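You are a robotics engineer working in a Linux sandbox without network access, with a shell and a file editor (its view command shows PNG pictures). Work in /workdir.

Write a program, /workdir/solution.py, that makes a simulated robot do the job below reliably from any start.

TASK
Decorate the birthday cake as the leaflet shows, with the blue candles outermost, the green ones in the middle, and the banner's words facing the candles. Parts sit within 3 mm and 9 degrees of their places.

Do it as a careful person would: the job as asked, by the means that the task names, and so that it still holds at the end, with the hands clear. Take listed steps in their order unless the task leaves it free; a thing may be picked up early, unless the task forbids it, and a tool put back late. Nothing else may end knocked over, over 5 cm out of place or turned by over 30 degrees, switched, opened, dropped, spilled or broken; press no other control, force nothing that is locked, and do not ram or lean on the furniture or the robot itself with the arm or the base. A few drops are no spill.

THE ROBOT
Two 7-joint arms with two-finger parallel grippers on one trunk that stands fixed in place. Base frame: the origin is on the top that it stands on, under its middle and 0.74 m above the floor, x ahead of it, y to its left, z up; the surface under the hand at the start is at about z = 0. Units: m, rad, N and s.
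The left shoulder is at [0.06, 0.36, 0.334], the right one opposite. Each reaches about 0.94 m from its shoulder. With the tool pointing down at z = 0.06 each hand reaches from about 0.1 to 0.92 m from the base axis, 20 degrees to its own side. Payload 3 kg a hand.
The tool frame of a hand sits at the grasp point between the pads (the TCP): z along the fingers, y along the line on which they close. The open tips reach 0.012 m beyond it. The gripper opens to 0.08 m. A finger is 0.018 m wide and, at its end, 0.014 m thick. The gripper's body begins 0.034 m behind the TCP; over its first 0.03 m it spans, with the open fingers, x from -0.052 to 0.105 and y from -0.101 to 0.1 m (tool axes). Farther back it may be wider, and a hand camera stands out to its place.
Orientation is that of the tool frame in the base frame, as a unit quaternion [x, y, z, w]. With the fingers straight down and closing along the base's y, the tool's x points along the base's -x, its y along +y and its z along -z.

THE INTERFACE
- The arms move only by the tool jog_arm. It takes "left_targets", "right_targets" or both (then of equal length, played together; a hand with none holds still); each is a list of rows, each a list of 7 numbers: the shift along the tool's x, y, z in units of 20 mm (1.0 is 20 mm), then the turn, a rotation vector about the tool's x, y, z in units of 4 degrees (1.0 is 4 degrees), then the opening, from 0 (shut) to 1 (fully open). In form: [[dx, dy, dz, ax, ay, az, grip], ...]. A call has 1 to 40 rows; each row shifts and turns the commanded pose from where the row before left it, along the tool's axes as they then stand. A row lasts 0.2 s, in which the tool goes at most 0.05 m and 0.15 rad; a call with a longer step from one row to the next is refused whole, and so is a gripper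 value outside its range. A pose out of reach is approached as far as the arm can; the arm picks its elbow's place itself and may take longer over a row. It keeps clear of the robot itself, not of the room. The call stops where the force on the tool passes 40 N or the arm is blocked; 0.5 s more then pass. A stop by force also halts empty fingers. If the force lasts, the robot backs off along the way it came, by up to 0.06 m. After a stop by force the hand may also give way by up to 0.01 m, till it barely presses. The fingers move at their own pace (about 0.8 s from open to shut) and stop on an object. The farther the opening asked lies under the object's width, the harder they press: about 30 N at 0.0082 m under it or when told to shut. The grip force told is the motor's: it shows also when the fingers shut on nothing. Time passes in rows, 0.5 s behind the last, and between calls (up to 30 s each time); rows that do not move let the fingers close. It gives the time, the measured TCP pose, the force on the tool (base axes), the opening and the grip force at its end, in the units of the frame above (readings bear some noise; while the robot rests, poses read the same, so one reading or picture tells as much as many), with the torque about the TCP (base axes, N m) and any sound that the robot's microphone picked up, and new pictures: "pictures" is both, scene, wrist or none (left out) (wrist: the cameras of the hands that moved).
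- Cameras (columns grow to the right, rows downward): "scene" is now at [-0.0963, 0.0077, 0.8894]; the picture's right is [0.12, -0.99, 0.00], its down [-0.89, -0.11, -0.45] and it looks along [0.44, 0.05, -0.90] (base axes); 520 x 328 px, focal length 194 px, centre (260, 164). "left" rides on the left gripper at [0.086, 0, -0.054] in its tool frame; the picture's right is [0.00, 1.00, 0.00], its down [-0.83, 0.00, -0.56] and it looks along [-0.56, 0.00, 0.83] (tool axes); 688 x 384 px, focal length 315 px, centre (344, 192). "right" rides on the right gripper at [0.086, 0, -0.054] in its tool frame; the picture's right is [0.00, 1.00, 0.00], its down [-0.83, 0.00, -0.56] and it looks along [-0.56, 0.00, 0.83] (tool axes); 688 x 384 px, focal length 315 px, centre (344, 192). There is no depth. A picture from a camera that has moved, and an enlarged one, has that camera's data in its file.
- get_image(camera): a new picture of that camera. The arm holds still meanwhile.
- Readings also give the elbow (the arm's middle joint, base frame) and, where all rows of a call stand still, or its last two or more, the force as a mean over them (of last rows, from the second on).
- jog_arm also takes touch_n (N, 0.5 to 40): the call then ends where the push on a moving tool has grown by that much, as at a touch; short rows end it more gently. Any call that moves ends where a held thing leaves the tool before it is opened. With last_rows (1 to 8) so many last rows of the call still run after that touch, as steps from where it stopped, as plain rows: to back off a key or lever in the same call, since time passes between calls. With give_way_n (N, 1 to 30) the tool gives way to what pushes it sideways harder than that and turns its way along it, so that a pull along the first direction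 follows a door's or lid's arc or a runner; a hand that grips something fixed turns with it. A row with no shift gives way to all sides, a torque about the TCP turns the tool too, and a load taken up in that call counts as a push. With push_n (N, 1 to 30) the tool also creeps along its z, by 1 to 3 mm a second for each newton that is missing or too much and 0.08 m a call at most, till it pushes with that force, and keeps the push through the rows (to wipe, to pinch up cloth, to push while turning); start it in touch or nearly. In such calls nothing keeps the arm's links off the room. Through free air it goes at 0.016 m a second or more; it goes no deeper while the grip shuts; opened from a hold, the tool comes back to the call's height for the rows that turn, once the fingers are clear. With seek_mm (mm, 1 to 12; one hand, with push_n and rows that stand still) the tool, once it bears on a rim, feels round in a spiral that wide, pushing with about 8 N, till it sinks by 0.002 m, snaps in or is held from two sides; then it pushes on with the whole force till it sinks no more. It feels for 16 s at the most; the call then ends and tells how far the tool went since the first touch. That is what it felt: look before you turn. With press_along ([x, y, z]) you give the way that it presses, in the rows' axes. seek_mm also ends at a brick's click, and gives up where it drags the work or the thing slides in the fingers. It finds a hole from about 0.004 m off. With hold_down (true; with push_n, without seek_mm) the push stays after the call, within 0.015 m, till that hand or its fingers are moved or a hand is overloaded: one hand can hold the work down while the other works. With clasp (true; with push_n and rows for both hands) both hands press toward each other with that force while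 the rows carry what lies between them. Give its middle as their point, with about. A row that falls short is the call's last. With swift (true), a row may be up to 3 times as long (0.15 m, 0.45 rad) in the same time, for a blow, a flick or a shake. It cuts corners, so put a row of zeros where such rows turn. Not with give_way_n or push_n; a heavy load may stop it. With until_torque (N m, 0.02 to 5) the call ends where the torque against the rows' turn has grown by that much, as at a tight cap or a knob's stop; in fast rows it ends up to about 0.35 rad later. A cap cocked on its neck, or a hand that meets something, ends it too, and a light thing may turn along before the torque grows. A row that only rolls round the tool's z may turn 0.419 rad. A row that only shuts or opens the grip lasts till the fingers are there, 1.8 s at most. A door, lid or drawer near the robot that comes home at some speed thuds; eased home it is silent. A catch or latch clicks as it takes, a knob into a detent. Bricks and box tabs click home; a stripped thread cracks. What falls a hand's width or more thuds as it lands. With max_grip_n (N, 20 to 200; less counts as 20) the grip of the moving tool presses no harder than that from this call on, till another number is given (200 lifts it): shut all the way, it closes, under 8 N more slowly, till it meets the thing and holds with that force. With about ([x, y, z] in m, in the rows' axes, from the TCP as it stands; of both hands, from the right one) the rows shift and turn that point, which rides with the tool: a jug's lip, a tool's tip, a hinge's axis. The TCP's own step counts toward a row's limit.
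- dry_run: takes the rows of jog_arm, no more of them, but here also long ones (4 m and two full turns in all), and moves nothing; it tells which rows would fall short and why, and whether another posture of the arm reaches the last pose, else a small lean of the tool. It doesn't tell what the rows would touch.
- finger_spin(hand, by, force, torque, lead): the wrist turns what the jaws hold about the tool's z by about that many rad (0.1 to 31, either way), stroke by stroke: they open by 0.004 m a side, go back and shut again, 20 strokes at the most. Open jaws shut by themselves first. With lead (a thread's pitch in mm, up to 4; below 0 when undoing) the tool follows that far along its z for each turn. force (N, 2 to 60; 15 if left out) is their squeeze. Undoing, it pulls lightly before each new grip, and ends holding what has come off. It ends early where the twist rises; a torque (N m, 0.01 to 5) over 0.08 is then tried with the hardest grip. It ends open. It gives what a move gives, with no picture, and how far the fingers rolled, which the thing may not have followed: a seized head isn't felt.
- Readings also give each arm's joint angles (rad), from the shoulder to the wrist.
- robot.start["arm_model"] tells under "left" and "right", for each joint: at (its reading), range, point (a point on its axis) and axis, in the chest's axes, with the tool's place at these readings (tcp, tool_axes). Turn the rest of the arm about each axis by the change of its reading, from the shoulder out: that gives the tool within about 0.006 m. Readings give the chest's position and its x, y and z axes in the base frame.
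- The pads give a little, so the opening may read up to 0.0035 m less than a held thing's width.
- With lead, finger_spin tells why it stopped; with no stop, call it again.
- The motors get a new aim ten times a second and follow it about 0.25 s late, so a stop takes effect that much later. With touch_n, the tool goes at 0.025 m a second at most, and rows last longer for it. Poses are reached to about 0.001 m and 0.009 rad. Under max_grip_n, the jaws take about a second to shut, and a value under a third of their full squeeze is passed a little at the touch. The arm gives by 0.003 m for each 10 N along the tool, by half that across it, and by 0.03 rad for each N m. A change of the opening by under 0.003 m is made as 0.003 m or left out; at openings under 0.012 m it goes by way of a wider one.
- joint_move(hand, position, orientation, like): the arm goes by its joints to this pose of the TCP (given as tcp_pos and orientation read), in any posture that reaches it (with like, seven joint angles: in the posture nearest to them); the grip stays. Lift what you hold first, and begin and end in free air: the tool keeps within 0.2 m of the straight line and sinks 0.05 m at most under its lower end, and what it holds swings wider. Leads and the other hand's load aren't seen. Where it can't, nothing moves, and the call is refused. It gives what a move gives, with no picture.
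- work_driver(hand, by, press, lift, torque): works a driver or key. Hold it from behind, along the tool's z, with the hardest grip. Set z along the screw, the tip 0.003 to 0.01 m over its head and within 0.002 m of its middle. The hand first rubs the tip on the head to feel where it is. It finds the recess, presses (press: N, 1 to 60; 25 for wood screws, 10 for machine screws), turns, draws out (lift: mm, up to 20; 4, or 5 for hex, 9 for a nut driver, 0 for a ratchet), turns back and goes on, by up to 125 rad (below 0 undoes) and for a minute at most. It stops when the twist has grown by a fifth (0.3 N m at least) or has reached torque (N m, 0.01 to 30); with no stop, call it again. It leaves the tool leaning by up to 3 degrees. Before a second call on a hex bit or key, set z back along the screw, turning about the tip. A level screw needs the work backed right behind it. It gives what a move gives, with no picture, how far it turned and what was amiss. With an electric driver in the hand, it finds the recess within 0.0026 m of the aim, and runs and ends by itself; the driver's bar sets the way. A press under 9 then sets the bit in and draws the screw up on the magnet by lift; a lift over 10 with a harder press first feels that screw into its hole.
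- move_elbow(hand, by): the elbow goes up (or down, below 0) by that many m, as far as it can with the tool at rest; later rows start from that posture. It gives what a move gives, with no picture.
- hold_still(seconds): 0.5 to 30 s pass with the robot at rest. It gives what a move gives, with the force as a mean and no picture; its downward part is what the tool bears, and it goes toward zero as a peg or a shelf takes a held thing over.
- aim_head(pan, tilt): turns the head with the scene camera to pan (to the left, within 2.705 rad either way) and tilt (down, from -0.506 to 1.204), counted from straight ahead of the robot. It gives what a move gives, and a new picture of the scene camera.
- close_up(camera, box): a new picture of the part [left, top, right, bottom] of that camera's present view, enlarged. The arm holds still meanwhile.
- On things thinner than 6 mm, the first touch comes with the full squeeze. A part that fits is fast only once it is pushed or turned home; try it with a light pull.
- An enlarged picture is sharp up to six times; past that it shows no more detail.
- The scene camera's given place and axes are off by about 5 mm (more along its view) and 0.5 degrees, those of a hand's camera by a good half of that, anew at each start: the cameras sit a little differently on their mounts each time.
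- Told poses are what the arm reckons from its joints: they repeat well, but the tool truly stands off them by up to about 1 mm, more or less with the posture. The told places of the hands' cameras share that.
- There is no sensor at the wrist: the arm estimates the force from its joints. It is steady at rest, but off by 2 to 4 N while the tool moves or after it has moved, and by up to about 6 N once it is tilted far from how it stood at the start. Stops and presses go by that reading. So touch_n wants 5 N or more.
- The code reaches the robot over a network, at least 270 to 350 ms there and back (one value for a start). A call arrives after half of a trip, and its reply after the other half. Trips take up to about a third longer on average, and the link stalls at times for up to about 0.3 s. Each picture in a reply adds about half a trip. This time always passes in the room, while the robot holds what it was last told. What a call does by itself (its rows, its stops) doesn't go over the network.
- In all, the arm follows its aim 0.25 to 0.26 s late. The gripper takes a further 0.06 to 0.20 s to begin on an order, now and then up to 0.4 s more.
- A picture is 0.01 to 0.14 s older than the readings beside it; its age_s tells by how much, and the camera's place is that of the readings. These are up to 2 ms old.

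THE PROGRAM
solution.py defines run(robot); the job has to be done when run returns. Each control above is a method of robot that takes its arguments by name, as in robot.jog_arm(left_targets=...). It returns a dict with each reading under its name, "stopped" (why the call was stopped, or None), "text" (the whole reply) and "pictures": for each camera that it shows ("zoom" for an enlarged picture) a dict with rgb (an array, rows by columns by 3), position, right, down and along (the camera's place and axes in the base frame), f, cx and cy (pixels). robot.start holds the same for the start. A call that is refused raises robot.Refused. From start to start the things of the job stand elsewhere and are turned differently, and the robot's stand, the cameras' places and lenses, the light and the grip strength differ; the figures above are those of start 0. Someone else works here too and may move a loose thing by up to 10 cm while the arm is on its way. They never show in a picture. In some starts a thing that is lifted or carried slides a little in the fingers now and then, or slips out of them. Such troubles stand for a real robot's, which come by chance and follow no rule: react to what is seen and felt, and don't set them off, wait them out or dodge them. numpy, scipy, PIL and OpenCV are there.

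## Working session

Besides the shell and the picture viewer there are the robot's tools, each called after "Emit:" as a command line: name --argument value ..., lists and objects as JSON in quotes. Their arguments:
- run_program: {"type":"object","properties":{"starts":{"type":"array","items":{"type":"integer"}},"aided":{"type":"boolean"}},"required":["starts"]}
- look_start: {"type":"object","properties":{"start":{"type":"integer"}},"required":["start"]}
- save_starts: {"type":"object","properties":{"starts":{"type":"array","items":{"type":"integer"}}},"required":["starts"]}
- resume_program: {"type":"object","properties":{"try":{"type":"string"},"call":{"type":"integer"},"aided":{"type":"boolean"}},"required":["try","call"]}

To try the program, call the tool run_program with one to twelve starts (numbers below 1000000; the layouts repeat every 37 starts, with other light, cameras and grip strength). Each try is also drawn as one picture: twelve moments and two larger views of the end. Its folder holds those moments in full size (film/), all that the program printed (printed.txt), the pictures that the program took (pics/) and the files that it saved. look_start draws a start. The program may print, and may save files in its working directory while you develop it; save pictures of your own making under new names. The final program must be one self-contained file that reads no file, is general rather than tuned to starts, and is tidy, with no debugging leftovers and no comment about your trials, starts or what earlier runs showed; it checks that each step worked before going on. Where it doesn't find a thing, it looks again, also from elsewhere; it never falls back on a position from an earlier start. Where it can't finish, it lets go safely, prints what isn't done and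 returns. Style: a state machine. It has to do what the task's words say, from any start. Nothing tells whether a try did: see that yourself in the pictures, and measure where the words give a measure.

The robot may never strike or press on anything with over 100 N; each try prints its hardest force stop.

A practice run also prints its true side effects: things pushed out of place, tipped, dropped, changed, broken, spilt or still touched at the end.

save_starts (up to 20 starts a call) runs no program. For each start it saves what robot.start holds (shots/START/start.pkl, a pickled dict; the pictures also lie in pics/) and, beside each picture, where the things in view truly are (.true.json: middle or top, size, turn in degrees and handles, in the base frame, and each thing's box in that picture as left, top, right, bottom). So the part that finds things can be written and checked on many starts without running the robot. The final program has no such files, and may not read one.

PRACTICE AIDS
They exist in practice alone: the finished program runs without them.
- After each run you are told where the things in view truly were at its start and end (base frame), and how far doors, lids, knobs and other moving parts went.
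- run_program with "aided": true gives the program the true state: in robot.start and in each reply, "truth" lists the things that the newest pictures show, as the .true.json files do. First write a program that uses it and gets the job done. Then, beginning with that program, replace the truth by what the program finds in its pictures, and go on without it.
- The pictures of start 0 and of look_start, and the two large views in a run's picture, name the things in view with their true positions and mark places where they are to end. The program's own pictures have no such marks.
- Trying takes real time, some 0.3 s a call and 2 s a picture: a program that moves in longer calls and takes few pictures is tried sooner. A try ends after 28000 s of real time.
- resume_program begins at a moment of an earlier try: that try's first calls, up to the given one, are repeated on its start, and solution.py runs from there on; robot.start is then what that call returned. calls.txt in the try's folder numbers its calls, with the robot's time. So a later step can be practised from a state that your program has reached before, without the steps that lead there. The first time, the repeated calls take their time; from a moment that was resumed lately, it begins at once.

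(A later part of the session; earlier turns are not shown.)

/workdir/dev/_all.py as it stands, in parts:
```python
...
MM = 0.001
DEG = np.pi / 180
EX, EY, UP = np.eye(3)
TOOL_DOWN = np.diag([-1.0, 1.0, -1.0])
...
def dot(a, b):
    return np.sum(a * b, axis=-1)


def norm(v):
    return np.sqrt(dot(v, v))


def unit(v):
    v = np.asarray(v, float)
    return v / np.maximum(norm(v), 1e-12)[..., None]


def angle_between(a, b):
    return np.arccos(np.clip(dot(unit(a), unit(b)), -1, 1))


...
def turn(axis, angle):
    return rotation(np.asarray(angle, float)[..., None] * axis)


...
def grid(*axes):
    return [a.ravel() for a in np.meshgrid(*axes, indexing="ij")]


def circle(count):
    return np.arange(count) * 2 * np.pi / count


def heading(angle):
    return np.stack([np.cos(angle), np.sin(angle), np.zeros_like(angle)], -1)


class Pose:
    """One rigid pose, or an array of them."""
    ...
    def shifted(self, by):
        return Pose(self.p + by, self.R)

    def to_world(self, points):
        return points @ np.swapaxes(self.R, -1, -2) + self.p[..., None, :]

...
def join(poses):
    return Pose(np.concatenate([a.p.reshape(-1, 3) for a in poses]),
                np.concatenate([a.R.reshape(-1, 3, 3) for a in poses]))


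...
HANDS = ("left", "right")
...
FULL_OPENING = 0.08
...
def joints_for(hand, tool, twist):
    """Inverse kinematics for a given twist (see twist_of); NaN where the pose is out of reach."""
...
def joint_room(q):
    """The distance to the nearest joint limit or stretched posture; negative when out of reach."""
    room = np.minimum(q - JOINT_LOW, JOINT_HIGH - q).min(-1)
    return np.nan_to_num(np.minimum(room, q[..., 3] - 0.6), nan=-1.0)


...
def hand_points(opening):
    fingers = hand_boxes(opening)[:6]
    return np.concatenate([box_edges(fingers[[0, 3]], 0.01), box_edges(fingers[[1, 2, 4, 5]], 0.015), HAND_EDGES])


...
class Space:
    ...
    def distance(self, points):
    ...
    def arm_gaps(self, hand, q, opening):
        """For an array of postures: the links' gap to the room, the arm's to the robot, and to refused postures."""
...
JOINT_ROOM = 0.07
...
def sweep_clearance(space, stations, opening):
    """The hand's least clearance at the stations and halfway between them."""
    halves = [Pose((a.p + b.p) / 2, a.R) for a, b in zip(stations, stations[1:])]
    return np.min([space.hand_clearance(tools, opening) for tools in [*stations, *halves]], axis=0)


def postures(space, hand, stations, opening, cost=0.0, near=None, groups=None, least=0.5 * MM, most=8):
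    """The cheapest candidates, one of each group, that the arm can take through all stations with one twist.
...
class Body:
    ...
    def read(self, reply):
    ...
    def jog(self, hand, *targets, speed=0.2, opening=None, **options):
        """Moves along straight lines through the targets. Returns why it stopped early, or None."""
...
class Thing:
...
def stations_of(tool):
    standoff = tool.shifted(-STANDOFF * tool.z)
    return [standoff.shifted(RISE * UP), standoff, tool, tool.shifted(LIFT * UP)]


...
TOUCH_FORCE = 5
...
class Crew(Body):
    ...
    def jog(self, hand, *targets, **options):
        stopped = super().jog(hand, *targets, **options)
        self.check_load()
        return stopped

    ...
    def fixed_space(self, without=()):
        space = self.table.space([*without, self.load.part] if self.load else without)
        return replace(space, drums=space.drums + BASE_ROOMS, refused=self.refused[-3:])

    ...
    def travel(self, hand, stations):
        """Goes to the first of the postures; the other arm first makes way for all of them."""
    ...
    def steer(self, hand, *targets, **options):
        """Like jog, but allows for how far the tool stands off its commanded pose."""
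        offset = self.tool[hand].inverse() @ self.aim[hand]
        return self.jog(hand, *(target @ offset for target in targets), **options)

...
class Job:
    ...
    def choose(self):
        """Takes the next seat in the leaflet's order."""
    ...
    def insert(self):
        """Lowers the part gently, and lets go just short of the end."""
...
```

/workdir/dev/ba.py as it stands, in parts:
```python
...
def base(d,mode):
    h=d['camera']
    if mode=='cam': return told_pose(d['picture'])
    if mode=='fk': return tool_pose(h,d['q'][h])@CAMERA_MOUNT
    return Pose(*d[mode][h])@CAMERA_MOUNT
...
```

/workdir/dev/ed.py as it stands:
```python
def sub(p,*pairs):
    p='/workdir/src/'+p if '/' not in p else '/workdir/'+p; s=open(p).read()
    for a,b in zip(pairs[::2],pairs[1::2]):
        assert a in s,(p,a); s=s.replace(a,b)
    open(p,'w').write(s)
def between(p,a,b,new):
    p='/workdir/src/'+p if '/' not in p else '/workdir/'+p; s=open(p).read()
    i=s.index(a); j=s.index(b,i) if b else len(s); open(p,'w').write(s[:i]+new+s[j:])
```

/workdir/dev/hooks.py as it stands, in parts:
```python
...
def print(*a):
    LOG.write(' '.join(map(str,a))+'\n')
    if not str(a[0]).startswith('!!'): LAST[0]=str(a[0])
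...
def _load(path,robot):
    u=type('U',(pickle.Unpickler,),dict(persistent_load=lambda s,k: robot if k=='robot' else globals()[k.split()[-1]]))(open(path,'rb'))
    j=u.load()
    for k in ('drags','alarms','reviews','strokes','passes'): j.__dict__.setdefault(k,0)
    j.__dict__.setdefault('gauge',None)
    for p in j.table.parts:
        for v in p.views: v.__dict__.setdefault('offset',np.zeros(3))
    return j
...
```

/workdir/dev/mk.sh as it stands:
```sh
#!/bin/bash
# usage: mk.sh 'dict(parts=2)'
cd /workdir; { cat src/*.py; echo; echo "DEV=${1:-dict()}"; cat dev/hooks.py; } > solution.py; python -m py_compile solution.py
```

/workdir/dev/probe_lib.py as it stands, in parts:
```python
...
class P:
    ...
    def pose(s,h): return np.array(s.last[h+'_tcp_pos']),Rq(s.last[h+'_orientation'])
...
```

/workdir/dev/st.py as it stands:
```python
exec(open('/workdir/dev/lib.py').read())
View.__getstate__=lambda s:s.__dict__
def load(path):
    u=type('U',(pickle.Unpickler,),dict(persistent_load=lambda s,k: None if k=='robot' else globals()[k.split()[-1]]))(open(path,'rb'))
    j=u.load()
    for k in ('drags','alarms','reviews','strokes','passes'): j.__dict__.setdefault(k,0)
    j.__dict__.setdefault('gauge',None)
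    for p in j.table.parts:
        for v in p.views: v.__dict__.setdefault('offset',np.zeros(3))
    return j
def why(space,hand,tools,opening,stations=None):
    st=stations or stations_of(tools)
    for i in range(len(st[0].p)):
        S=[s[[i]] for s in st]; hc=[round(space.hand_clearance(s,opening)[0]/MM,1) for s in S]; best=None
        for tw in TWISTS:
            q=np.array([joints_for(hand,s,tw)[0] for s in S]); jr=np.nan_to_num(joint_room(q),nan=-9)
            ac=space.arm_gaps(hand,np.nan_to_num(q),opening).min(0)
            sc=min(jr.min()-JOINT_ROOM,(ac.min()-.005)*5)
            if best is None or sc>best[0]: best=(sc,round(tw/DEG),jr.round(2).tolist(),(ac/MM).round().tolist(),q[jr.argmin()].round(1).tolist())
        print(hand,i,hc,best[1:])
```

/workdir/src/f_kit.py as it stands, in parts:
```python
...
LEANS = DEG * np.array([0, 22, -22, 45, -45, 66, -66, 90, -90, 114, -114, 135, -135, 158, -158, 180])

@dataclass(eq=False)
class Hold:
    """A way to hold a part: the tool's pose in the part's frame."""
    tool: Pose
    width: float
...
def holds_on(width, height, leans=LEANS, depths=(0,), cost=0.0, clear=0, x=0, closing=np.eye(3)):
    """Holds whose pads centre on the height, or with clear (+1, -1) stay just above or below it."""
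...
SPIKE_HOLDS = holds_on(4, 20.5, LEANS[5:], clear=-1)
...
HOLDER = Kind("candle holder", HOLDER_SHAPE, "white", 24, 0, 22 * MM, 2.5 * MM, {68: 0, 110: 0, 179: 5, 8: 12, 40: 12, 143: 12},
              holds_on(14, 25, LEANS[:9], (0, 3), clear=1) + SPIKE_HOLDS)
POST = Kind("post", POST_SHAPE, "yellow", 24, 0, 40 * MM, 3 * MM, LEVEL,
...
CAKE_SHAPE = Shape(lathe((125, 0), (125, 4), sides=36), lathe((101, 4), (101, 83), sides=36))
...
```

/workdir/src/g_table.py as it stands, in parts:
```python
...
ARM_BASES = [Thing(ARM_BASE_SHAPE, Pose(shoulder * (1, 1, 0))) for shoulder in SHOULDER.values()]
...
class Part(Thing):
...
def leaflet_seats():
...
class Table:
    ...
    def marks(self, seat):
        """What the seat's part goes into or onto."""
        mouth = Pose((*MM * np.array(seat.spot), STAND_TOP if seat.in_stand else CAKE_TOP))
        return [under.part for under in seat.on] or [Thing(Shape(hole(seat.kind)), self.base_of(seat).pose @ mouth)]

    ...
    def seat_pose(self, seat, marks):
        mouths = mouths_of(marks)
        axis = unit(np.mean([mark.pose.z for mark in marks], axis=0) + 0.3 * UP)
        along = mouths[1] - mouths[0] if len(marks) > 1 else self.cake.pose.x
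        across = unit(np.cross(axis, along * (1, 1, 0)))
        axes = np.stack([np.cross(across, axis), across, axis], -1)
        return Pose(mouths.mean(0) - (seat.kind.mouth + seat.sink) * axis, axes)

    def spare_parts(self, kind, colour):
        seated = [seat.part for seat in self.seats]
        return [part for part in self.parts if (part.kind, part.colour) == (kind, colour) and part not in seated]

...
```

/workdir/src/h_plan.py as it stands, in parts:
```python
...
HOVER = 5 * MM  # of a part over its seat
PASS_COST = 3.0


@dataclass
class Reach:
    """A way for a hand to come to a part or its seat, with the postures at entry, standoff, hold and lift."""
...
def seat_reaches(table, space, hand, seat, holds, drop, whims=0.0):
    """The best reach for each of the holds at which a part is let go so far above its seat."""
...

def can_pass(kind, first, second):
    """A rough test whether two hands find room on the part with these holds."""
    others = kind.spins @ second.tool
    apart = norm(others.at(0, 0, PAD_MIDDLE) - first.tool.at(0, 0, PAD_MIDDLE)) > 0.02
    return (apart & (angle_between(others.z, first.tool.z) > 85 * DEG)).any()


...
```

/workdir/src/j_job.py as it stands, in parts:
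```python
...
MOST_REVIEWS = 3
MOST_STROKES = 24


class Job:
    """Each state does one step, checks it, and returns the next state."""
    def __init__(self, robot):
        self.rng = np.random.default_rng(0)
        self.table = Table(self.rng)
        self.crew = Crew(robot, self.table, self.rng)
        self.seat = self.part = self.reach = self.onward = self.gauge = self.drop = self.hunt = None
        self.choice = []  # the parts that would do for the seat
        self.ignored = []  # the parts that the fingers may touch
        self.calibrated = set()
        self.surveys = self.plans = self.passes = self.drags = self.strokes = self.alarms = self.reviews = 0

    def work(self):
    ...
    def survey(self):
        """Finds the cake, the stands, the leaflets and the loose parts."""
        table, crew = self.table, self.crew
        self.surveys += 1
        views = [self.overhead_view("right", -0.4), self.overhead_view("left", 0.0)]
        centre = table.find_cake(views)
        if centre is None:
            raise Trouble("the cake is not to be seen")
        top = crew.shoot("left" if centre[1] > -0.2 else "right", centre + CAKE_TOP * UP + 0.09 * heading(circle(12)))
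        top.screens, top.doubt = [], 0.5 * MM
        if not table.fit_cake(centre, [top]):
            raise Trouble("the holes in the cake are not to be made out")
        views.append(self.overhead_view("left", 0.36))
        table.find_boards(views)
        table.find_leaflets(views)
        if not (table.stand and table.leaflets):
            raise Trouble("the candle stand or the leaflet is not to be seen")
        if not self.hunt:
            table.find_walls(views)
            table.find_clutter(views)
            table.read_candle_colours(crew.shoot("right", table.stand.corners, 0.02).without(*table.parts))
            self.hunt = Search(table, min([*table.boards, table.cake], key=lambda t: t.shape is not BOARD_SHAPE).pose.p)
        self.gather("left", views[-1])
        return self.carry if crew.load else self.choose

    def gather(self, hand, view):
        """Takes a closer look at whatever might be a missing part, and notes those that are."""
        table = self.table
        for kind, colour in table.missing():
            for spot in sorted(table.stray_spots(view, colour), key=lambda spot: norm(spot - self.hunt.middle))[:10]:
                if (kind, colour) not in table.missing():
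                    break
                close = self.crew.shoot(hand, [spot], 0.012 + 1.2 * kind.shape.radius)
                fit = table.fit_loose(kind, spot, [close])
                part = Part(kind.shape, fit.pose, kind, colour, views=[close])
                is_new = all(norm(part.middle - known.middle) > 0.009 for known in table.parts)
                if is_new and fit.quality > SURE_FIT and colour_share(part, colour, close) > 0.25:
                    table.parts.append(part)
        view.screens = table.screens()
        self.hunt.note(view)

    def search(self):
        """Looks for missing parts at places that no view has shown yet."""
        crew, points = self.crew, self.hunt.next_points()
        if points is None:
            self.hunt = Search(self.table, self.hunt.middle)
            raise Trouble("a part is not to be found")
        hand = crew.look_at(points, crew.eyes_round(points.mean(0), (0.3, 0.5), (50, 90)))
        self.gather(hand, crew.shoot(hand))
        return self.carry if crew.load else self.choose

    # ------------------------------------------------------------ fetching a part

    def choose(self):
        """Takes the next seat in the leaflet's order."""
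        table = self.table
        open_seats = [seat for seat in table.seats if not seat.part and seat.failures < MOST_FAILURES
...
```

View /workdir/v/a.png

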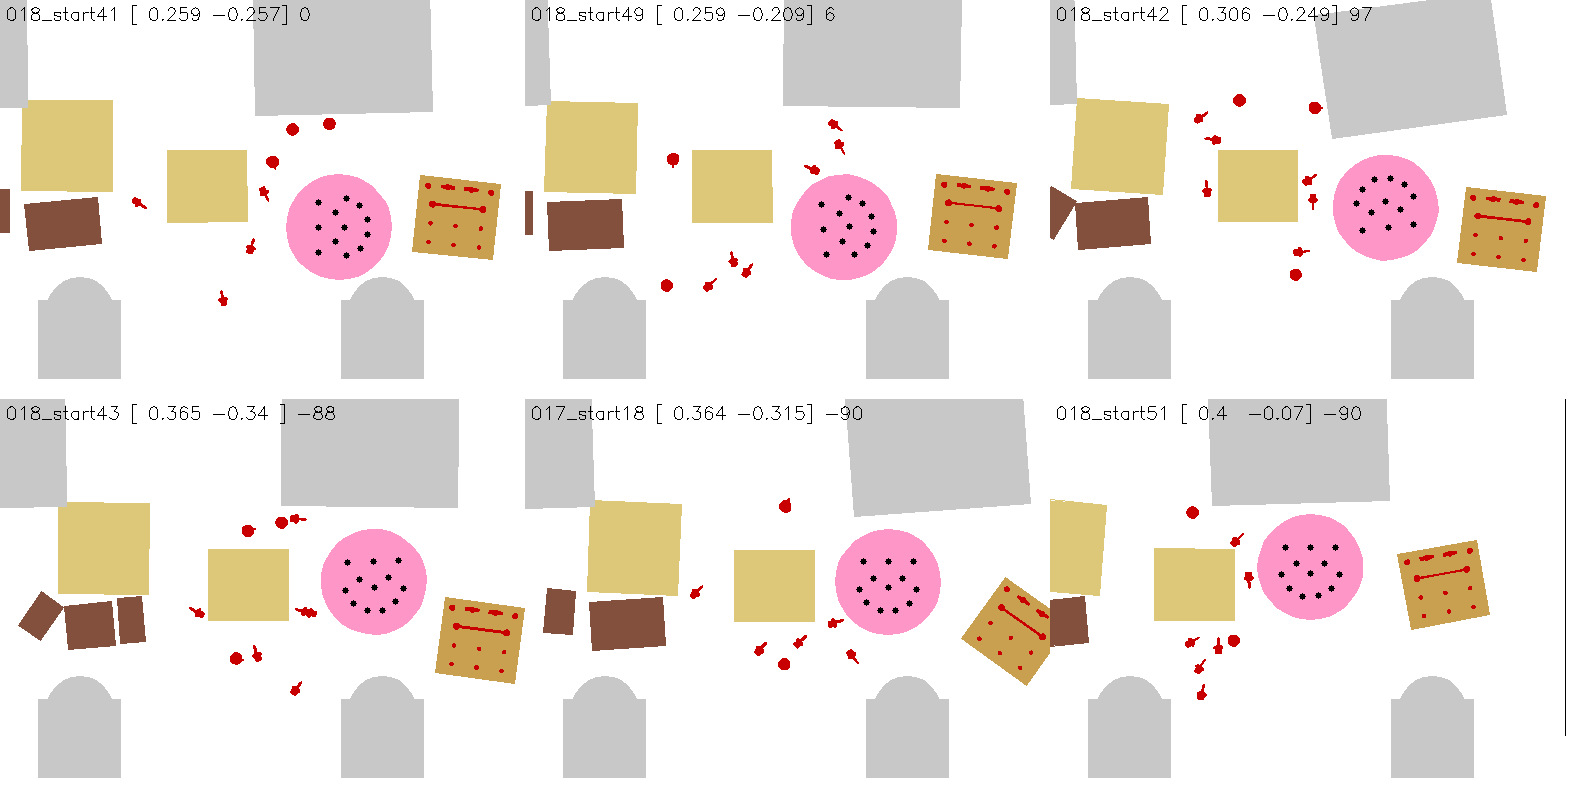

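```bash
cd /workdir; cat > /tmp/e.py <<'E'
exec(open('/workdir/dev/ed.py').read())
sub('f_kit.py','''holds_on(14, 25, LEANS[:9], (0, 3), clear=1) + SPIKE_HOLDS)''','''holds_on(14, 25, STEEP_LEANS, (0, 3), clear=1) + SPIKE_HOLDS)''',
'''

@dataclass(eq=False)
class Hold:''','''STEEP_LEANS = np.concatenate([LEANS[:9], DEG * np.array([11, -11, 33, -33])])


@dataclass(eq=False)
class Hold:''')
sub('g_table.py','''    def spare_parts(self''','''    def before(self, seat, shift):
        """The table as it will be when it is the seat's turn, with the cake shifted; and that seat on it."""
        table = copy(self)
        table.cake, table.seats = Thing(CAKE_SHAPE, self.cake.pose.shifted(shift)), leaflet_seats()
        table.parts, index = [], self.seats.index(seat)
        for done in table.seats[:index]:
            done.part = Part(done.kind.shape, table.seat_pose(done, table.marks(done)), done.kind, done.colour)
            table.parts.append(done.part)
        return table, table.seats[index]

    def spare_parts(self''')
sub('h_plan.py','''def can_pass(''','''def is_in_reach(table, seat, shift):
    """Whether a hand would get at the seat in its turn, with the cake so shifted."""
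    table, seat = table.before(seat, shift)
    found = (seat_reaches(table, table.space(), hand, seat, seat.kind.holds, seat.kind.drop) for hand in HANDS[::-1])
    return any(best and best[0].cost < AWKWARD for best in found)


def cake_shifts(table):
    """Yields the shifts of the cake over free table that bring all seats in reach, the shortest first."""
    seats = sorted((seat for seat in table.seats if not seat.part), key=lambda seat: seat.kind is not HOLDER)
    others = copy(table)
    others.cake = Thing(CAKE_SHAPE, Pose(-UP - EX))
    space, rim = others.space(table.parts), table.cake.pose.p + 0.125 * heading(circle(36)) + 0.012 * UP
    outward = min((table.cake.pose.p - base.pose.p for base in ARM_BASES), key=norm)
    for length, angle in [(0, 0), *zip(*grid((0.045, 0.07, 0.095), DEG * np.array([0, -25, 25, -50, 50])))]:
        shift = length * turn(UP, angle) @ unit(outward)
        if length and space.distance(rim + shift).min() < 0.01:
            continue
        worst = next((seat for seat in seats if not is_in_reach(table, seat, shift)), None)
        if worst:
            seats.insert(0, seats.pop(seats.index(worst)))
        else:
            yield shift


def tug(space, hand, cake, shift, near, rng, count=3000):
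    """Postures and a tool pose at which a fingertip bears on the cake's board to draw it by the shift, or None."""
    aside, skew, lean, roll = rng.uniform(-1, 1, (4, count)) * [[0.6], [0.5], [0.8], [0.2]]
    bearing = np.arctan2(shift[1], shift[0]) + aside
    axes = turn(UP, bearing + skew + np.pi * rng.integers(2, size=count)) @ turn(EY, lean) @ turn(EX, roll) @ TOOL_DOWN
    points = Pose(R=axes).to_world(hand_points(FULL_OPENING))
    tips = points[np.arange(count), points[..., 2].argmin(1)]
    tools = Pose(cake.pose.p + 0.1185 * heading(bearing) + 4 * MM * UP - tips, axes)
    cost = np.where(dot(tips, tools.z) > 0.01, 4 * aside ** 2 - 3 * np.abs(roll), np.inf)
    stations = [tools.shifted(by + rise * UP) for by, rise in ((0, 0.1), (0, 0.009), (shift, 0.009), (shift, 0.1))]
    for posture in postures(space, hand, stations, FULL_OPENING, cost, near, least=4 * MM, most=1):
        return Reach(hand, None, tools[posture.index], posture.q, posture.cost)
    return None


def can_pass(''','PASS_COST = 3.0\n','PASS_COST = 3.0\nAWKWARD = 6.0  # a cost of seating a part that is not put up with\n')
E
python /tmp/e.py; cat > dev/t_tug.py <<'E'
exec(open('/workdir/dev/st.py').read())
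for r in sys.argv[1:]:
    j=load(sorted(glob.glob(f'runs/{r}/states/*choose.pkl'))[0]); t=j.table; t0=time.time(); j.crew.refused=[]
    for seat in t.seats[8:14]:
        tb,s=t.before(seat,0*UP); print([[round(x.cost,1) for x in seat_reaches(tb,tb.space(),h,s,s.kind.holds,s.kind.drop)[:1]] for h in HANDS],end=' ')
    print()
    for k,shift in zip(range(3),cake_shifts(t)):
        print(r,shift/MM,round(time.time()-t0),end=' ')
        if not shift.any(): print(); break
        for ign in ([],t.loose_parts):
            for h in HANDS:
                x=tug(j.crew.fixed_space(ign),h,t.cake,shift,j.crew.q[h],j.rng); print(h,x and (round(x.cost,1),x.tool.z.round(2).tolist(),round(x.tool.x[2],1)),end=' ')
        print(round(time.time()-t0))
E
export OMP_NUM_THREADS=1; (timeout 550 python dev/t_tug.py 018_start41 018_start42 > /tmp/o1 2>&1 & timeout 550 python dev/t_tug.py 018_start49 018_start43 > /tmp/o2 2>&1; wait); cat /tmp/o1 /tmp/o2 | sed 's/np.float64//g'
```

```text
[[], []] [[], []] [[], [(2.5)]] [[(2.0)], [(1.1)]] [[(1.0)], [(0.5)]] [[(0.8)], [(0.9)]] 
018_start41 [84.3727 43.6607  0.    ] 88 left None right None left ((0.2), [-0.52, -0.48, -0.71], (0.7)) right ((-0.0), [-0.61, -0.37, -0.71], (0.7)) 102
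018_start41 [94.9194  3.9126  0.    ] 146 left None right None left ((1.2), [-0.45, -0.49, -0.75], (0.7)) right ((1.3), [-0.46, -0.56, -0.69], (0.7)) 164
018_start41 [58.0158 75.2274  0.    ] 204 left None right None left ((0.9), [-0.63, -0.24, -0.74], (0.7)) right ((1.0), [-0.59, -0.41, -0.7], (0.7)) 223
[[(0.5)], [(0.5)]] [[(0.4)], [(0.4)]] [[(0.5)], [(0.4)]] [[(0.5)], [(0.5)]] [[(0.9)], [(0.7)]] [[(0.9)], [(1.0)]] 
018_start42 [0. 0. 0.] 64 
[[], []] [[], []] [[(1.8)], [(2.4)]] [[(0.7)], [(0.9)]] [[(0.5)], [(0.5)]] [[(0.8)], [(0.9)]] 
018_start49 [68.445  14.6726  0.    ] 67 left ((0.4), [-0.7, -0.18, -0.69], (0.7)) right ((0.1), [-0.61, -0.38, -0.7], (0.7)) left ((0.2), [-0.63, -0.24, -0.74], (0.7)) right ((0.0), [-0.59, -0.36, -0.72], (0.7)) 74
018_start49 [92.8896 19.9128  0.    ] 114 left None right ((0.2), [-0.57, -0.43, -0.7], (0.7)) left ((0.5), [-0.6, -0.28, -0.75], (0.7)) right ((1.0), [-0.65, -0.18, -0.74], (0.7)) 129
018_start49 [ 92.6021 -21.2097   0.    ] 176 left None right ((0.1), [-0.56, 0.39, -0.73], (0.7)) left ((1.1), [-0.63, -0.32, -0.71], (0.7)) right ((0.5), [-0.66, 0.15, -0.73], (0.7)) 190
[[(0.4)], [(1.5)]] [[(0.4)], [(3.3)]] [[(0.8)], [(1.9)]] [[(1.3)], [(2.3)]] [[(1.6)], [(2.1)]] [[], [(2.0)]] 
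018_start43 [0. 0. 0.] 66 
```

```bash
cd /workdir; cat > dev/t_tug2.py <<'E'
exec(open('/workdir/dev/st.py').read())
r=sys.argv[1]
j=load(sorted(glob.glob(f'runs/{r}/states/*choose.pkl'))[0]); t=j.table; P=t.cake.pose; t0=time.time()
H=[h for h in HOLDER.holds if h.width>.01 and angle_between(h.tool.z,-UP)<.85]
for tw in (100,140):
  TWISTS=DEG*np.arange(-tw,tw+1,20)
  for yaw in (-25,0,25):
    for ang in (0,30,60):
        t.cake.pose=Pose(P.p+.044*heading(np.array(ang*DEG)),turn(UP,np.array(yaw*DEG))@P.R); out=[]
        for seat in t.seats[8:11]:
            tb,s=t.before(seat,0*UP); c=[x.cost for h in HANDS for x in seat_reaches(tb,tb.space(),h,s,H,s.kind.drop)[:1]]; out.append(f'{min(c):.1f}' if c else '---')
        print(r,tw,yaw,ang,' '.join(out),round(time.time()-t0),flush=True)
E
export OMP_NUM_THREADS=1; (timeout 550 python dev/t_tug2.py 018_start41 > /tmp/o1 2>&1 & timeout 550 python dev/t_tug2.py 018_start49 > /tmp/o2 2>&1; wait); paste /tmp/o1 /tmp/o2
```

```text
018_start41 100 -25 0 --- 2.0 1.7 6	018_start49 100 -25 0 1.1 1.1 1.0 5
018_start41 100 -25 30 --- 1.8 1.3 11	018_start49 100 -25 30 0.8 0.8 0.8 10
018_start41 100 -25 60 --- 1.9 1.3 16	018_start49 100 -25 60 1.0 0.8 0.7 16
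018_start41 100 0 0 --- 1.5 1.8 21	018_start49 100 0 0 --- 1.1 1.1 22
018_start41 100 0 30 --- 1.5 1.4 27	018_start49 100 0 30 --- 0.9 1.0 27
018_start41 100 0 60 --- 1.5 1.5 32	018_start49 100 0 60 --- 1.0 1.0 32
018_start41 100 25 0 --- 3.4 0.7 37	018_start49 100 25 0 --- 0.7 0.6 37
018_start41 100 25 30 --- 3.6 0.8 42	018_start49 100 25 30 --- 0.7 0.6 42
018_start41 100 25 60 --- --- 1.0 48	018_start49 100 25 60 --- 0.8 0.5 48
018_start41 140 -25 0 --- 2.0 1.7 53	018_start49 140 -25 0 1.1 1.1 1.0 54
018_start41 140 -25 30 --- 1.8 1.3 58	018_start49 140 -25 30 0.8 0.8 0.8 59
018_start41 140 -25 60 --- 1.9 1.3 63	018_start49 140 -25 60 1.0 0.8 0.7 64
018_start41 140 0 0 --- 1.5 1.8 68	018_start49 140 0 0 --- 1.1 1.1 70
018_start41 140 0 30 --- 1.5 1.4 73	018_start49 140 0 30 --- 0.9 1.0 75
018_start41 140 0 60 --- 1.5 1.5 78	018_start49 140 0 60 --- 1.0 1.0 80
018_start41 140 25 0 --- 3.4 0.7 82	018_start49 140 25 0 --- 0.7 0.6 85
018_start41 140 25 30 --- 3.6 0.8 87	018_start49 140 25 30 --- 0.7 0.6 89
018_start41 140 25 60 --- --- 1.0 91	018_start49 140 25 60 --- 0.8 0.5 94
```

```bash
cd /workdir; cat > dev/t_tug3.py <<'E'
exec(open('/workdir/dev/st.py').read())
j=load(sorted(glob.glob(f'runs/018_start41/states/*choose.pkl'))[0]); t=j.table; P=t.cake.pose; t0=time.time()
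H=[h for h in HOLDER.holds if h.width>.01 and angle_between(h.tool.z,-UP)<.85]
for yaw,ang in ((-25,30),(0,30)):
    t.cake.pose=Pose(P.p+.044*heading(np.array(ang*DEG)),turn(UP,np.array(yaw*DEG))@P.R)
    tb,s=t.before(t.seats[8],0*UP); sp=tb.space(); poses=(tb.seat_pose(s,tb.marks(s))@HOLDER.spins).shifted(HOLDER.drop*UP); print('seat',poses.p[0])
    rows=[]
    for hi,h in enumerate(H):
        tools=poses@h.tool; st=stations_of(tools); c=sweep_clearance(sp,st,h.opening)
        for i in np.nonzero(c>.0005)[0]:
            for hand in HANDS:
                best=None
                for tw in DEG*np.arange(-140,141,10):
                    q=np.array([joints_for(hand,x[[i]],tw)[0] for x in st]); jr=joint_room(q).min()
                    if jr<-.5: continue
                    g=sp.arm_gaps(hand,q,h.opening).min(1); sc=min((jr-JOINT_ROOM)/5,g.min()-.005)
                    if best is None or sc>best[0]: best=(round(sc/MM),hand,round(angle_between(h.tool.z,-UP)/DEG),tools.z[i].round(2).tolist(),tools.x[i].round(2).tolist(),round(c[i]/MM,1),round(tw/DEG),round(jr,2),(g/MM).round()[:2].tolist(),q[2].round(1).tolist())
                if best: rows.append(best)
    for hand in HANDS:
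        for r in sorted([r for r in rows if r[1]==hand],reverse=True)[:4]: print(r)
E
export OMP_NUM_THREADS=1; timeout 550 python dev/t_tug3.py | sed 's/np.float64//g'
```

```text
seat [ 0.2274 -0.2231  0.0675]
(-138, 'left', 45, [0.66, 0.25, -0.71], [0.66, 0.25, 0.71], (3.0), 140, (0.1), [-133.0, -104.0], [2.6, 1.6, -1.4, 1.8, 0.9, 1.2, -1.8])
(-138, 'left', 45, [0.66, 0.25, -0.71], [0.66, 0.25, 0.71], (2.5), 140, (0.1), [-133.0, -104.0], [2.6, 1.6, -1.4, 1.8, 0.9, 1.2, -1.8])
(-140, 'left', 33, [0.51, 0.19, -0.84], [0.79, 0.29, 0.54], (3.0), 140, (0.14), [-135.0, -94.0], [2.6, 1.6, -1.4, 1.8, 1.1, 1.2, -1.9])
(-140, 'left', 33, [0.51, 0.19, -0.84], [0.79, 0.29, 0.54], (2.7), 140, (0.14), [-135.0, -94.0], [2.6, 1.6, -1.4, 1.8, 1.1, 1.2, -1.9])
(-65, 'right', 45, [0.64, -0.29, -0.71], [0.64, -0.29, 0.71], (6.8), 120, (-0.24), [-55.0, -60.0], [-1.3, 1.9, 0.4, 3.3, 2.7, 2.5, -1.4])
(-65, 'right', 45, [0.64, -0.29, -0.71], [-0.64, 0.29, -0.71], (6.8), 120, (-0.24), [-55.0, -60.0], [-1.3, 1.9, 0.4, 3.3, 2.7, 2.5, 1.8])
(-66, 'right', 45, [0.64, -0.29, -0.71], [0.64, -0.29, 0.71], (5.3), 120, (-0.24), [-55.0, -61.0], [-1.2, 1.9, 0.4, 3.3, 2.7, 2.5, -1.4])
(-66, 'right', 45, [0.64, -0.29, -0.71], [-0.64, 0.29, -0.71], (5.3), 120, (-0.24), [-55.0, -61.0], [-1.2, 1.9, 0.4, 3.3, 2.7, 2.5, 1.8])
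seat [ 0.2289 -0.2538  0.0675]
(-136, 'left', 45, [0.68, 0.19, -0.71], [0.68, 0.19, 0.71], (5.0), 140, (0.09), [-131.0, -118.0], [2.5, 1.6, -1.4, 1.7, 0.9, 1.1, -1.8])
(-137, 'left', 45, [0.68, 0.19, -0.71], [0.68, 0.19, 0.71], (5.5), 140, (0.09), [-132.0, -118.0], [2.5, 1.6, -1.4, 1.7, 0.9, 1.1, -1.8])
(-146, 'left', 33, [0.53, 0.14, -0.84], [0.81, 0.22, 0.54], (6.8), 140, (0.13), [-141.0, -111.0], [2.5, 1.6, -1.4, 1.7, 1.1, 1.2, -2.0])
(-147, 'left', 33, [0.53, 0.14, -0.84], [0.81, 0.22, 0.54], (6.8), 140, (0.13), [-142.0, -111.0], [2.5, 1.6, -1.4, 1.7, 1.1, 1.2, -2.0])
(-114, 'right', 11, [0.13, 0.14, -0.98], [-0.69, -0.7, -0.19], (2.0), 130, (-0.5), [64.0, -86.0], [-2.3, 1.4, 1.2, 3.4, -2.0, 1.3, 0.2])
(-114, 'right', 11, [0.13, 0.14, -0.98], [-0.69, -0.7, -0.19], (1.8), 110, (-0.5), [64.0, -86.0], [-2.3, 1.1, 1.5, 3.3, -1.8, 0.9, 0.4])
```

```bash
cd /workdir; cat > dev/t_tug4.py <<'E'
exec(open('/workdir/dev/st.py').read())
j=load(sorted(glob.glob(f'runs/018_start41/states/*choose.pkl'))[0]); t=j.table; P=t.cake.pose; t0=time.time()
H=[h for h in HOLDER.holds if h.width>.01 and angle_between(h.tool.z,-UP)<.45]
for yaw,ang in ((-25,30),(0,30)):
    t.cake.pose=Pose(P.p+.044*heading(np.array(ang*DEG)),turn(UP,np.array(yaw*DEG))@P.R)
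    tb,s=t.before(t.seats[8],0*UP); sp=tb.space(); poses=(tb.seat_pose(s,tb.marks(s))@HOLDER.spins).shifted(HOLDER.drop*UP); print('seat',poses.p[0])
    for hi,h in enumerate(H):
        tools=poses@h.tool; st=stations_of(tools); c=sweep_clearance(sp,st,h.opening)
        print(round(np.arctan2(h.tool.z[0],-h.tool.z[2])/DEG),[(round(tools[i].yaw/DEG),round(c[i]/MM,1)) for i in np.argsort(-c)[:4]])
        i=c.argmax()
        if h.cost==0: why(sp,'left',tools[[i]],h.opening)
E
export OMP_NUM_THREADS=1; timeout 550 python dev/t_tug4.py | sed 's/np.float64//g'
```

```text
seat [ 0.2274 -0.2231  0.0675]
0 [(-145, (-0.4)), (80, (-0.7)), (-130, (-0.7)), (-100, (-0.7))]
left 0 [(23.7), (4.5), (-0.4), (6.6)] (0, [0.17, 0.17, 0.17, 0.17], [-9.0, 17.0, 26.0, -1.0], [1.3, 0.4, -0.0, 2.0, -0.0, 0.8, 1.9])
0 [(-145, (-0.4)), (80, (-0.7)), (-130, (-0.7)), (-100, (-0.7))]
-22 [(5, (5.4)), (20, (2.6)), (-10, (0.2)), (95, (-1.0))]
left 0 [(40.0), (31.4), (5.4), (19.4)] (-40, [1.07, 1.06, 1.07, 1.07], [-45.0, -31.0, -29.0, -25.0], [0.7, 0.5, 0.8, 2.0, -1.0, 1.0, -1.0])
-22 [(5, (4.6)), (20, (2.2)), (-10, (1.4)), (95, (-0.8))]
22 [(-175, (5.4)), (-160, (2.6)), (170, (0.2)), (-115, (0.1))]
left 0 [(40.0), (35.6), (5.4), (19.4)] (-40, [-0.0, -0.06, -0.08, 0.01], [-45.0, -31.0, -29.0, -25.0], [0.8, 0.6, 0.6, 2.0, -1.0, 0.9, 2.2])
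22 [(-175, (4.6)), (-160, (2.2)), (170, (1.4)), (-100, (-0.1))]
-11 [(5, (3.5)), (95, (-3.0)), (-10, (-6.7)), (80, (-8.1))]
left 0 [(32.3), (13.9), (3.5), (11.7)] (-20, [1.04, 1.03, 1.03, 1.04], [-8.0, -8.0, 2.0, -2.0], [1.0, 0.4, 0.4, 2.0, -0.5, 0.8, -1.3])
-11 [(5, (3.5)), (95, (-2.4)), (-10, (-6.6)), (80, (-8.1))]
11 [(-175, (3.8)), (-160, (2.0)), (-100, (-0.2)), (-115, (-0.5))]
left 0 [(32.3), (13.9), (5.1), (11.7)] (-20, [0.32, 0.28, 0.27, 0.32], [-8.0, -8.0, 2.0, -2.0], [1.1, 0.5, 0.3, 2.0, -0.5, 0.7, 1.8])
11 [(-175, (4.4)), (-160, (1.8)), (-100, (-0.1)), (-145, (-0.6))]
seat [ 0.2289 -0.2538  0.0675]
0 [(-120, (-0.4)), (105, (-0.7)), (-105, (-0.7)), (-75, (-0.7))]
left 0 [(23.7), (4.5), (-0.4), (6.6)] (-100, [0.35, 0.36, 0.38, 0.35], [-13.0, 11.0, 23.0, -4.0], [0.2, 1.1, 1.4, 1.8, -1.1, 1.4, -3.3])
0 [(-120, (-0.4)), (105, (-0.7)), (-105, (-0.7)), (-75, (-0.7))]
-22 [(30, (5.4)), (45, (2.6)), (15, (0.2)), (120, (-1.0))]
left 0 [(40.0), (31.4), (5.4), (19.4)] (-100, [0.45, 0.4, 0.36, 0.44], [-59.0, -78.0, -73.0, -48.0], [0.4, 1.4, 1.4, 1.7, -1.6, 1.7, -0.5])
-22 [(30, (4.6)), (45, (2.2)), (15, (1.4)), (120, (-0.8))]
22 [(-90, (0.1)), (-120, (-0.1)), (-105, (-0.3)), (-75, (-0.5))]
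left 0 [(40.0), (34.3), (0.1), (36.1)] (-40, [0.53, 0.54, 0.55, 0.54], [-58.0, -47.0, -39.0, -53.0], [0.9, 0.8, 0.7, 1.3, -0.5, 1.6, -3.1])
22 [(-75, (-0.1)), (-90, (-0.2)), (-120, (-0.5)), (-60, (-0.8))]
-11 [(30, (3.5)), (120, (-3.0)), (15, (-6.7)), (105, (-8.1))]
left 0 [(32.3), (13.9), (3.5), (11.7)] (-100, [0.53, 0.49, 0.45, 0.52], [-12.0, -25.0, -24.0, -10.0], [0.4, 1.3, 1.3, 1.7, -1.4, 1.5, -0.6])
-11 [(30, (3.5)), (120, (-2.4)), (15, (-6.6)), (105, (-8.1))]
11 [(-150, (3.8)), (-135, (2.0)), (-75, (-0.2)), (-90, (-0.5))]
left 0 [(32.3), (13.9), (4.5), (11.7)] (-100, [-0.1, -0.08, -0.07, -0.1], [-32.0, -25.0, -24.0, -12.0], [0.3, 1.2, 1.5, 1.7, -1.3, 1.6, -3.7])
11 [(-150, (3.9)), (-135, (1.8)), (-75, (-0.1)), (-120, (-0.6))]
```

```bash
cd /workdir; cat > /tmp/e.py <<'E'
exec(open('/workdir/dev/ed.py').read())
between('h_plan.py','def is_in_reach(','def can_pass(','''def is_in_reach(table, seat, shift):
    """Whether a hand would get at the seat in its turn, with the cake so shifted."""
    table, seat = table.before(seat, shift)
    holds = [hold for hold in seat.kind.holds if angle_between(hold.tool.z, -UP) < 50 * DEG]
    found = (seat_reaches(table, table.space(), hand, seat, holds, seat.kind.drop) for hand in HANDS)
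    return any(best and best[0].cost < AWKWARD for best in found)


def cake_shifts(table):
    """Yields shifts of the cake over free table that bring the holders' seats in reach, the mildest first."""
    centre, others = table.cake.pose.p, copy(table)
    seats = [seat for seat in table.seats if seat.kind is HOLDER and not seat.part]
    others.cake = Thing(CAKE_SHAPE, Pose(-UP))
    space, rim = others.space(table.parts), centre + 0.125 * heading(circle(36)) + 0.012 * UP
    outward = unit(min((centre - base.pose.p for base in ARM_BASES), key=norm))
    lengths, angles = grid((0.045, 0.07, 0.095, 0.12), DEG * np.array([0, -22, 22, -45, 45]))
    shifts = [shift for shift in lengths[:, None] * turn(UP, angles) @ outward[:, None] if True]
    return shifts


''')
between('h_plan.py','    lengths, angles = grid((0.045','def can_pass(','''    shifts = np.concatenate([length * turn(UP, DEG * np.array([0, -22, 22, -45, 45])) @ outward
                             for length in (0.045, 0.07, 0.095, 0.12)])
    shifts = shifts[space.distance(rim + shifts[:, None]).min(1) > 0.01]
    pushed = sum(norm((part.middle - centre - shifts)[:, :2]) < 0.14 for part in table.loose_parts)
    for shift in [np.zeros(3), *shifts[np.argsort(norm(shifts) + 0.02 * pushed, kind="stable")]]:
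        worst = next((seat for seat in seats if not is_in_reach(table, seat, shift)), None)
        if worst:
            seats.insert(0, seats.pop(seats.index(worst)))
        else:
            yield shift


def tugs(table, space, hand, shift, near, rng, count=4000):
    """Reaches that set a fingertip on the far rim of the cake's board, to slide the cake by the shift."""
    aside, skew, lean, roll = rng.uniform(-1, 1, (4, count)) * [[0.6], [0.5], [0.8], [0.2]]
    bearing = np.arctan2(*(np.sign(shift @ table.cake.pose.p) * shift)[1::-1]) + aside
    axes = turn(UP, bearing + skew + np.pi * rng.integers(2, size=count)) @ turn(EY, lean) @ turn(EX, roll) @ TOOL_DOWN
    points = Pose(R=axes).to_world(hand_points(FULL_OPENING))
    tips = points[np.arange(count), points[..., 2].argmin(1)]
    tools = Pose(table.cake.pose.p + 0.1185 * heading(bearing) + 4 * MM * UP - tips, axes)
    stations = [tools.shifted(by + rise * UP) for by, rise in ((0, 0.1), (0, 0.009), (shift, 0.009), (shift, 0.1))]
    fits = (dot(tips, tools.z) > 0.01) & (sweep_clearance(table.space(), stations[:2], FULL_OPENING) > 4 * MM)
    cost = np.where(fits, 4 * aside ** 2 - 3 * np.abs(roll), np.inf)
    return [Reach(hand, None, tools[posture.index], posture.q, posture.cost)
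            for posture in postures(space, hand, stations, FULL_OPENING, cost, near, least=4 * MM, most=1)]


''')
sub('j_job.py','''        self.gather("left", views[-1])
        return self.carry if crew.load else self.choose
''','''        self.gather("left", views[-1])
        return self.carry if crew.load else self.make_room

    def make_room(self):
        """Draws the cake away from a shoulder, if no hand would get at some seat where it stands."""
        for shift in cake_shifts(self.table) if self.slides < MOST_SLIDES else ():
            if not shift.any():
                break
            if self.slide_cake(shift):
                return self.survey
        return self.choose

    def slide_cake(self, shift):
        """Presses a fingertip on the rim of the cake's board and takes it along. Tells whether it found a way."""
        crew, table = self.crew, self.table
        without_cake = copy(table)
        without_cake.cake = Thing(CAKE_SHAPE, Pose(-UP))
        space = without_cake.space([part for part in table.parts if part.base is not table.stand])
        found = [reach for hand in HANDS for reach in tugs(table, space, hand, shift, crew.q[hand], self.rng)]
        if not found:
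            return False
        reach = min(found, key=lambda reach: reach.cost)
        self.slides += 1
        crew.jog(reach.hand, opening=FULL_OPENING)
        crew.travel(reach.hand, reach.q)
        crew.steer(reach.hand, reach.tool.shifted(0.008 * UP), speed=0.08)
        crew.steer(reach.hand, reach.tool.shifted(-0.003 * UP), speed=0.01, touch_n=TOUCH_FORCE)
        pressed = crew.tool[reach.hand].shifted(-PRESS_DEPTH * UP)
        crew.jog(reach.hand, pressed, speed=0.02)
        crew.jog(reach.hand, pressed.shifted(shift), speed=0.025)
        crew.jog(reach.hand, crew.aim[reach.hand].shifted(0.1 * UP), speed=0.06)
        table.parts, self.hunt = [part for part in table.parts if part.base], None
        return True
''','MOST_STROKES = 24\n','MOST_STROKES = 24\nMOST_SLIDES = 3\nPRESS_DEPTH = 3 * MM  # by which the arm is asked to go on past the touch\n',
'self.alarms = self.reviews = 0','self.alarms = self.reviews = 0\n        self.slides = 0')
sub('dev/hooks.py',"'strokes','passes')","'strokes','passes','slides')")
sub('dev/st.py',"'strokes','passes')","'strokes','passes','slides')")
E
python /tmp/e.py; cat > dev/t_tug.py <<'E'
exec(open('/workdir/dev/st.py').read())
for r in sys.argv[1:]:
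    j=load(sorted(glob.glob(f'runs/{r}/states/*choose.pkl'))[0]); t=j.table; t0=time.time(); j.crew.refused=[]
    for k,shift in zip(range(2),cake_shifts(t)):
        print(r,shift/MM,round(time.time()-t0),end=' ')
        if not shift.any(): print(); break
        w=copy(t); w.cake=Thing(CAKE_SHAPE,Pose(-UP)); sp=w.space([p for p in t.parts if p.base is not t.stand])
        for h in HANDS:
            for x in tugs(t,sp,h,shift,j.crew.q[h],j.rng): print(h,(round(x.cost,1),x.tool.z.round(2).tolist(),round(x.tool.x[2],1),round(x.tool.y[2],2)),end=' ')
        print(round(time.time()-t0))
E
export OMP_NUM_THREADS=1; (timeout 550 python dev/t_tug.py 018_start41 018_start42 > /tmp/o1 2>&1 & timeout 550 python dev/t_tug.py 018_start49 018_start43 > /tmp/o2 2>&1; wait); cat /tmp/o1 /tmp/o2 | sed 's/np.float64//g'
```

```text
018_start41 [94.5845  8.8749  0.    ] 21 left ((1.1), [-0.42, -0.57, -0.7], (0.7), (0.05)) 31
018_start41 [114.3578 -36.3635   0.    ] 41 51
018_start42 [0. 0. 0.] 10 
018_start49 [67.5833 18.2346  0.    ] 15 left ((0.0), [-0.64, -0.22, -0.74], (0.7), (0.07)) right ((-0.4), [-0.62, -0.38, -0.69], (0.7), (0.12)) 24
018_start49 [69.3356 -9.6218  0.    ] 32 left ((0.1), [-0.65, -0.21, -0.73], (0.7), (0.1)) right ((-0.2), [-0.67, 0.2, -0.72], (0.7), (-0.14)) 42
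018_start43 [0. 0. 0.] 8 
```

```bash
cd /workdir; cat >> dev/hooks.py <<'E'
def _stop(job): raise SystemError('stop')
E
sed -i 's/echo "DEV=${1:-dict()}"; cat dev\/hooks.py;/cat dev\/hooks.py; echo "DEV=${1:-dict()}";/' dev/mk.sh; cat dev/mk.sh
dev/mk.sh 'dict(troubles=4,before={"choose":_stop,"make_room":lambda j:(globals().update(PRESS_DEPTH=(2+int(j.crew.robot.start["pictures"]["scene"]["position"][0]*1e4)%4)*MM),print("PRESS",PRESS_DEPTH))})'
```

```text
#!/bin/bash
# usage: mk.sh 'dict(parts=2)'
cd /workdir; { cat src/*.py; echo; cat dev/hooks.py; echo "DEV=${1:-dict()}"; } > solution.py; python -m py_compile solution.py
```

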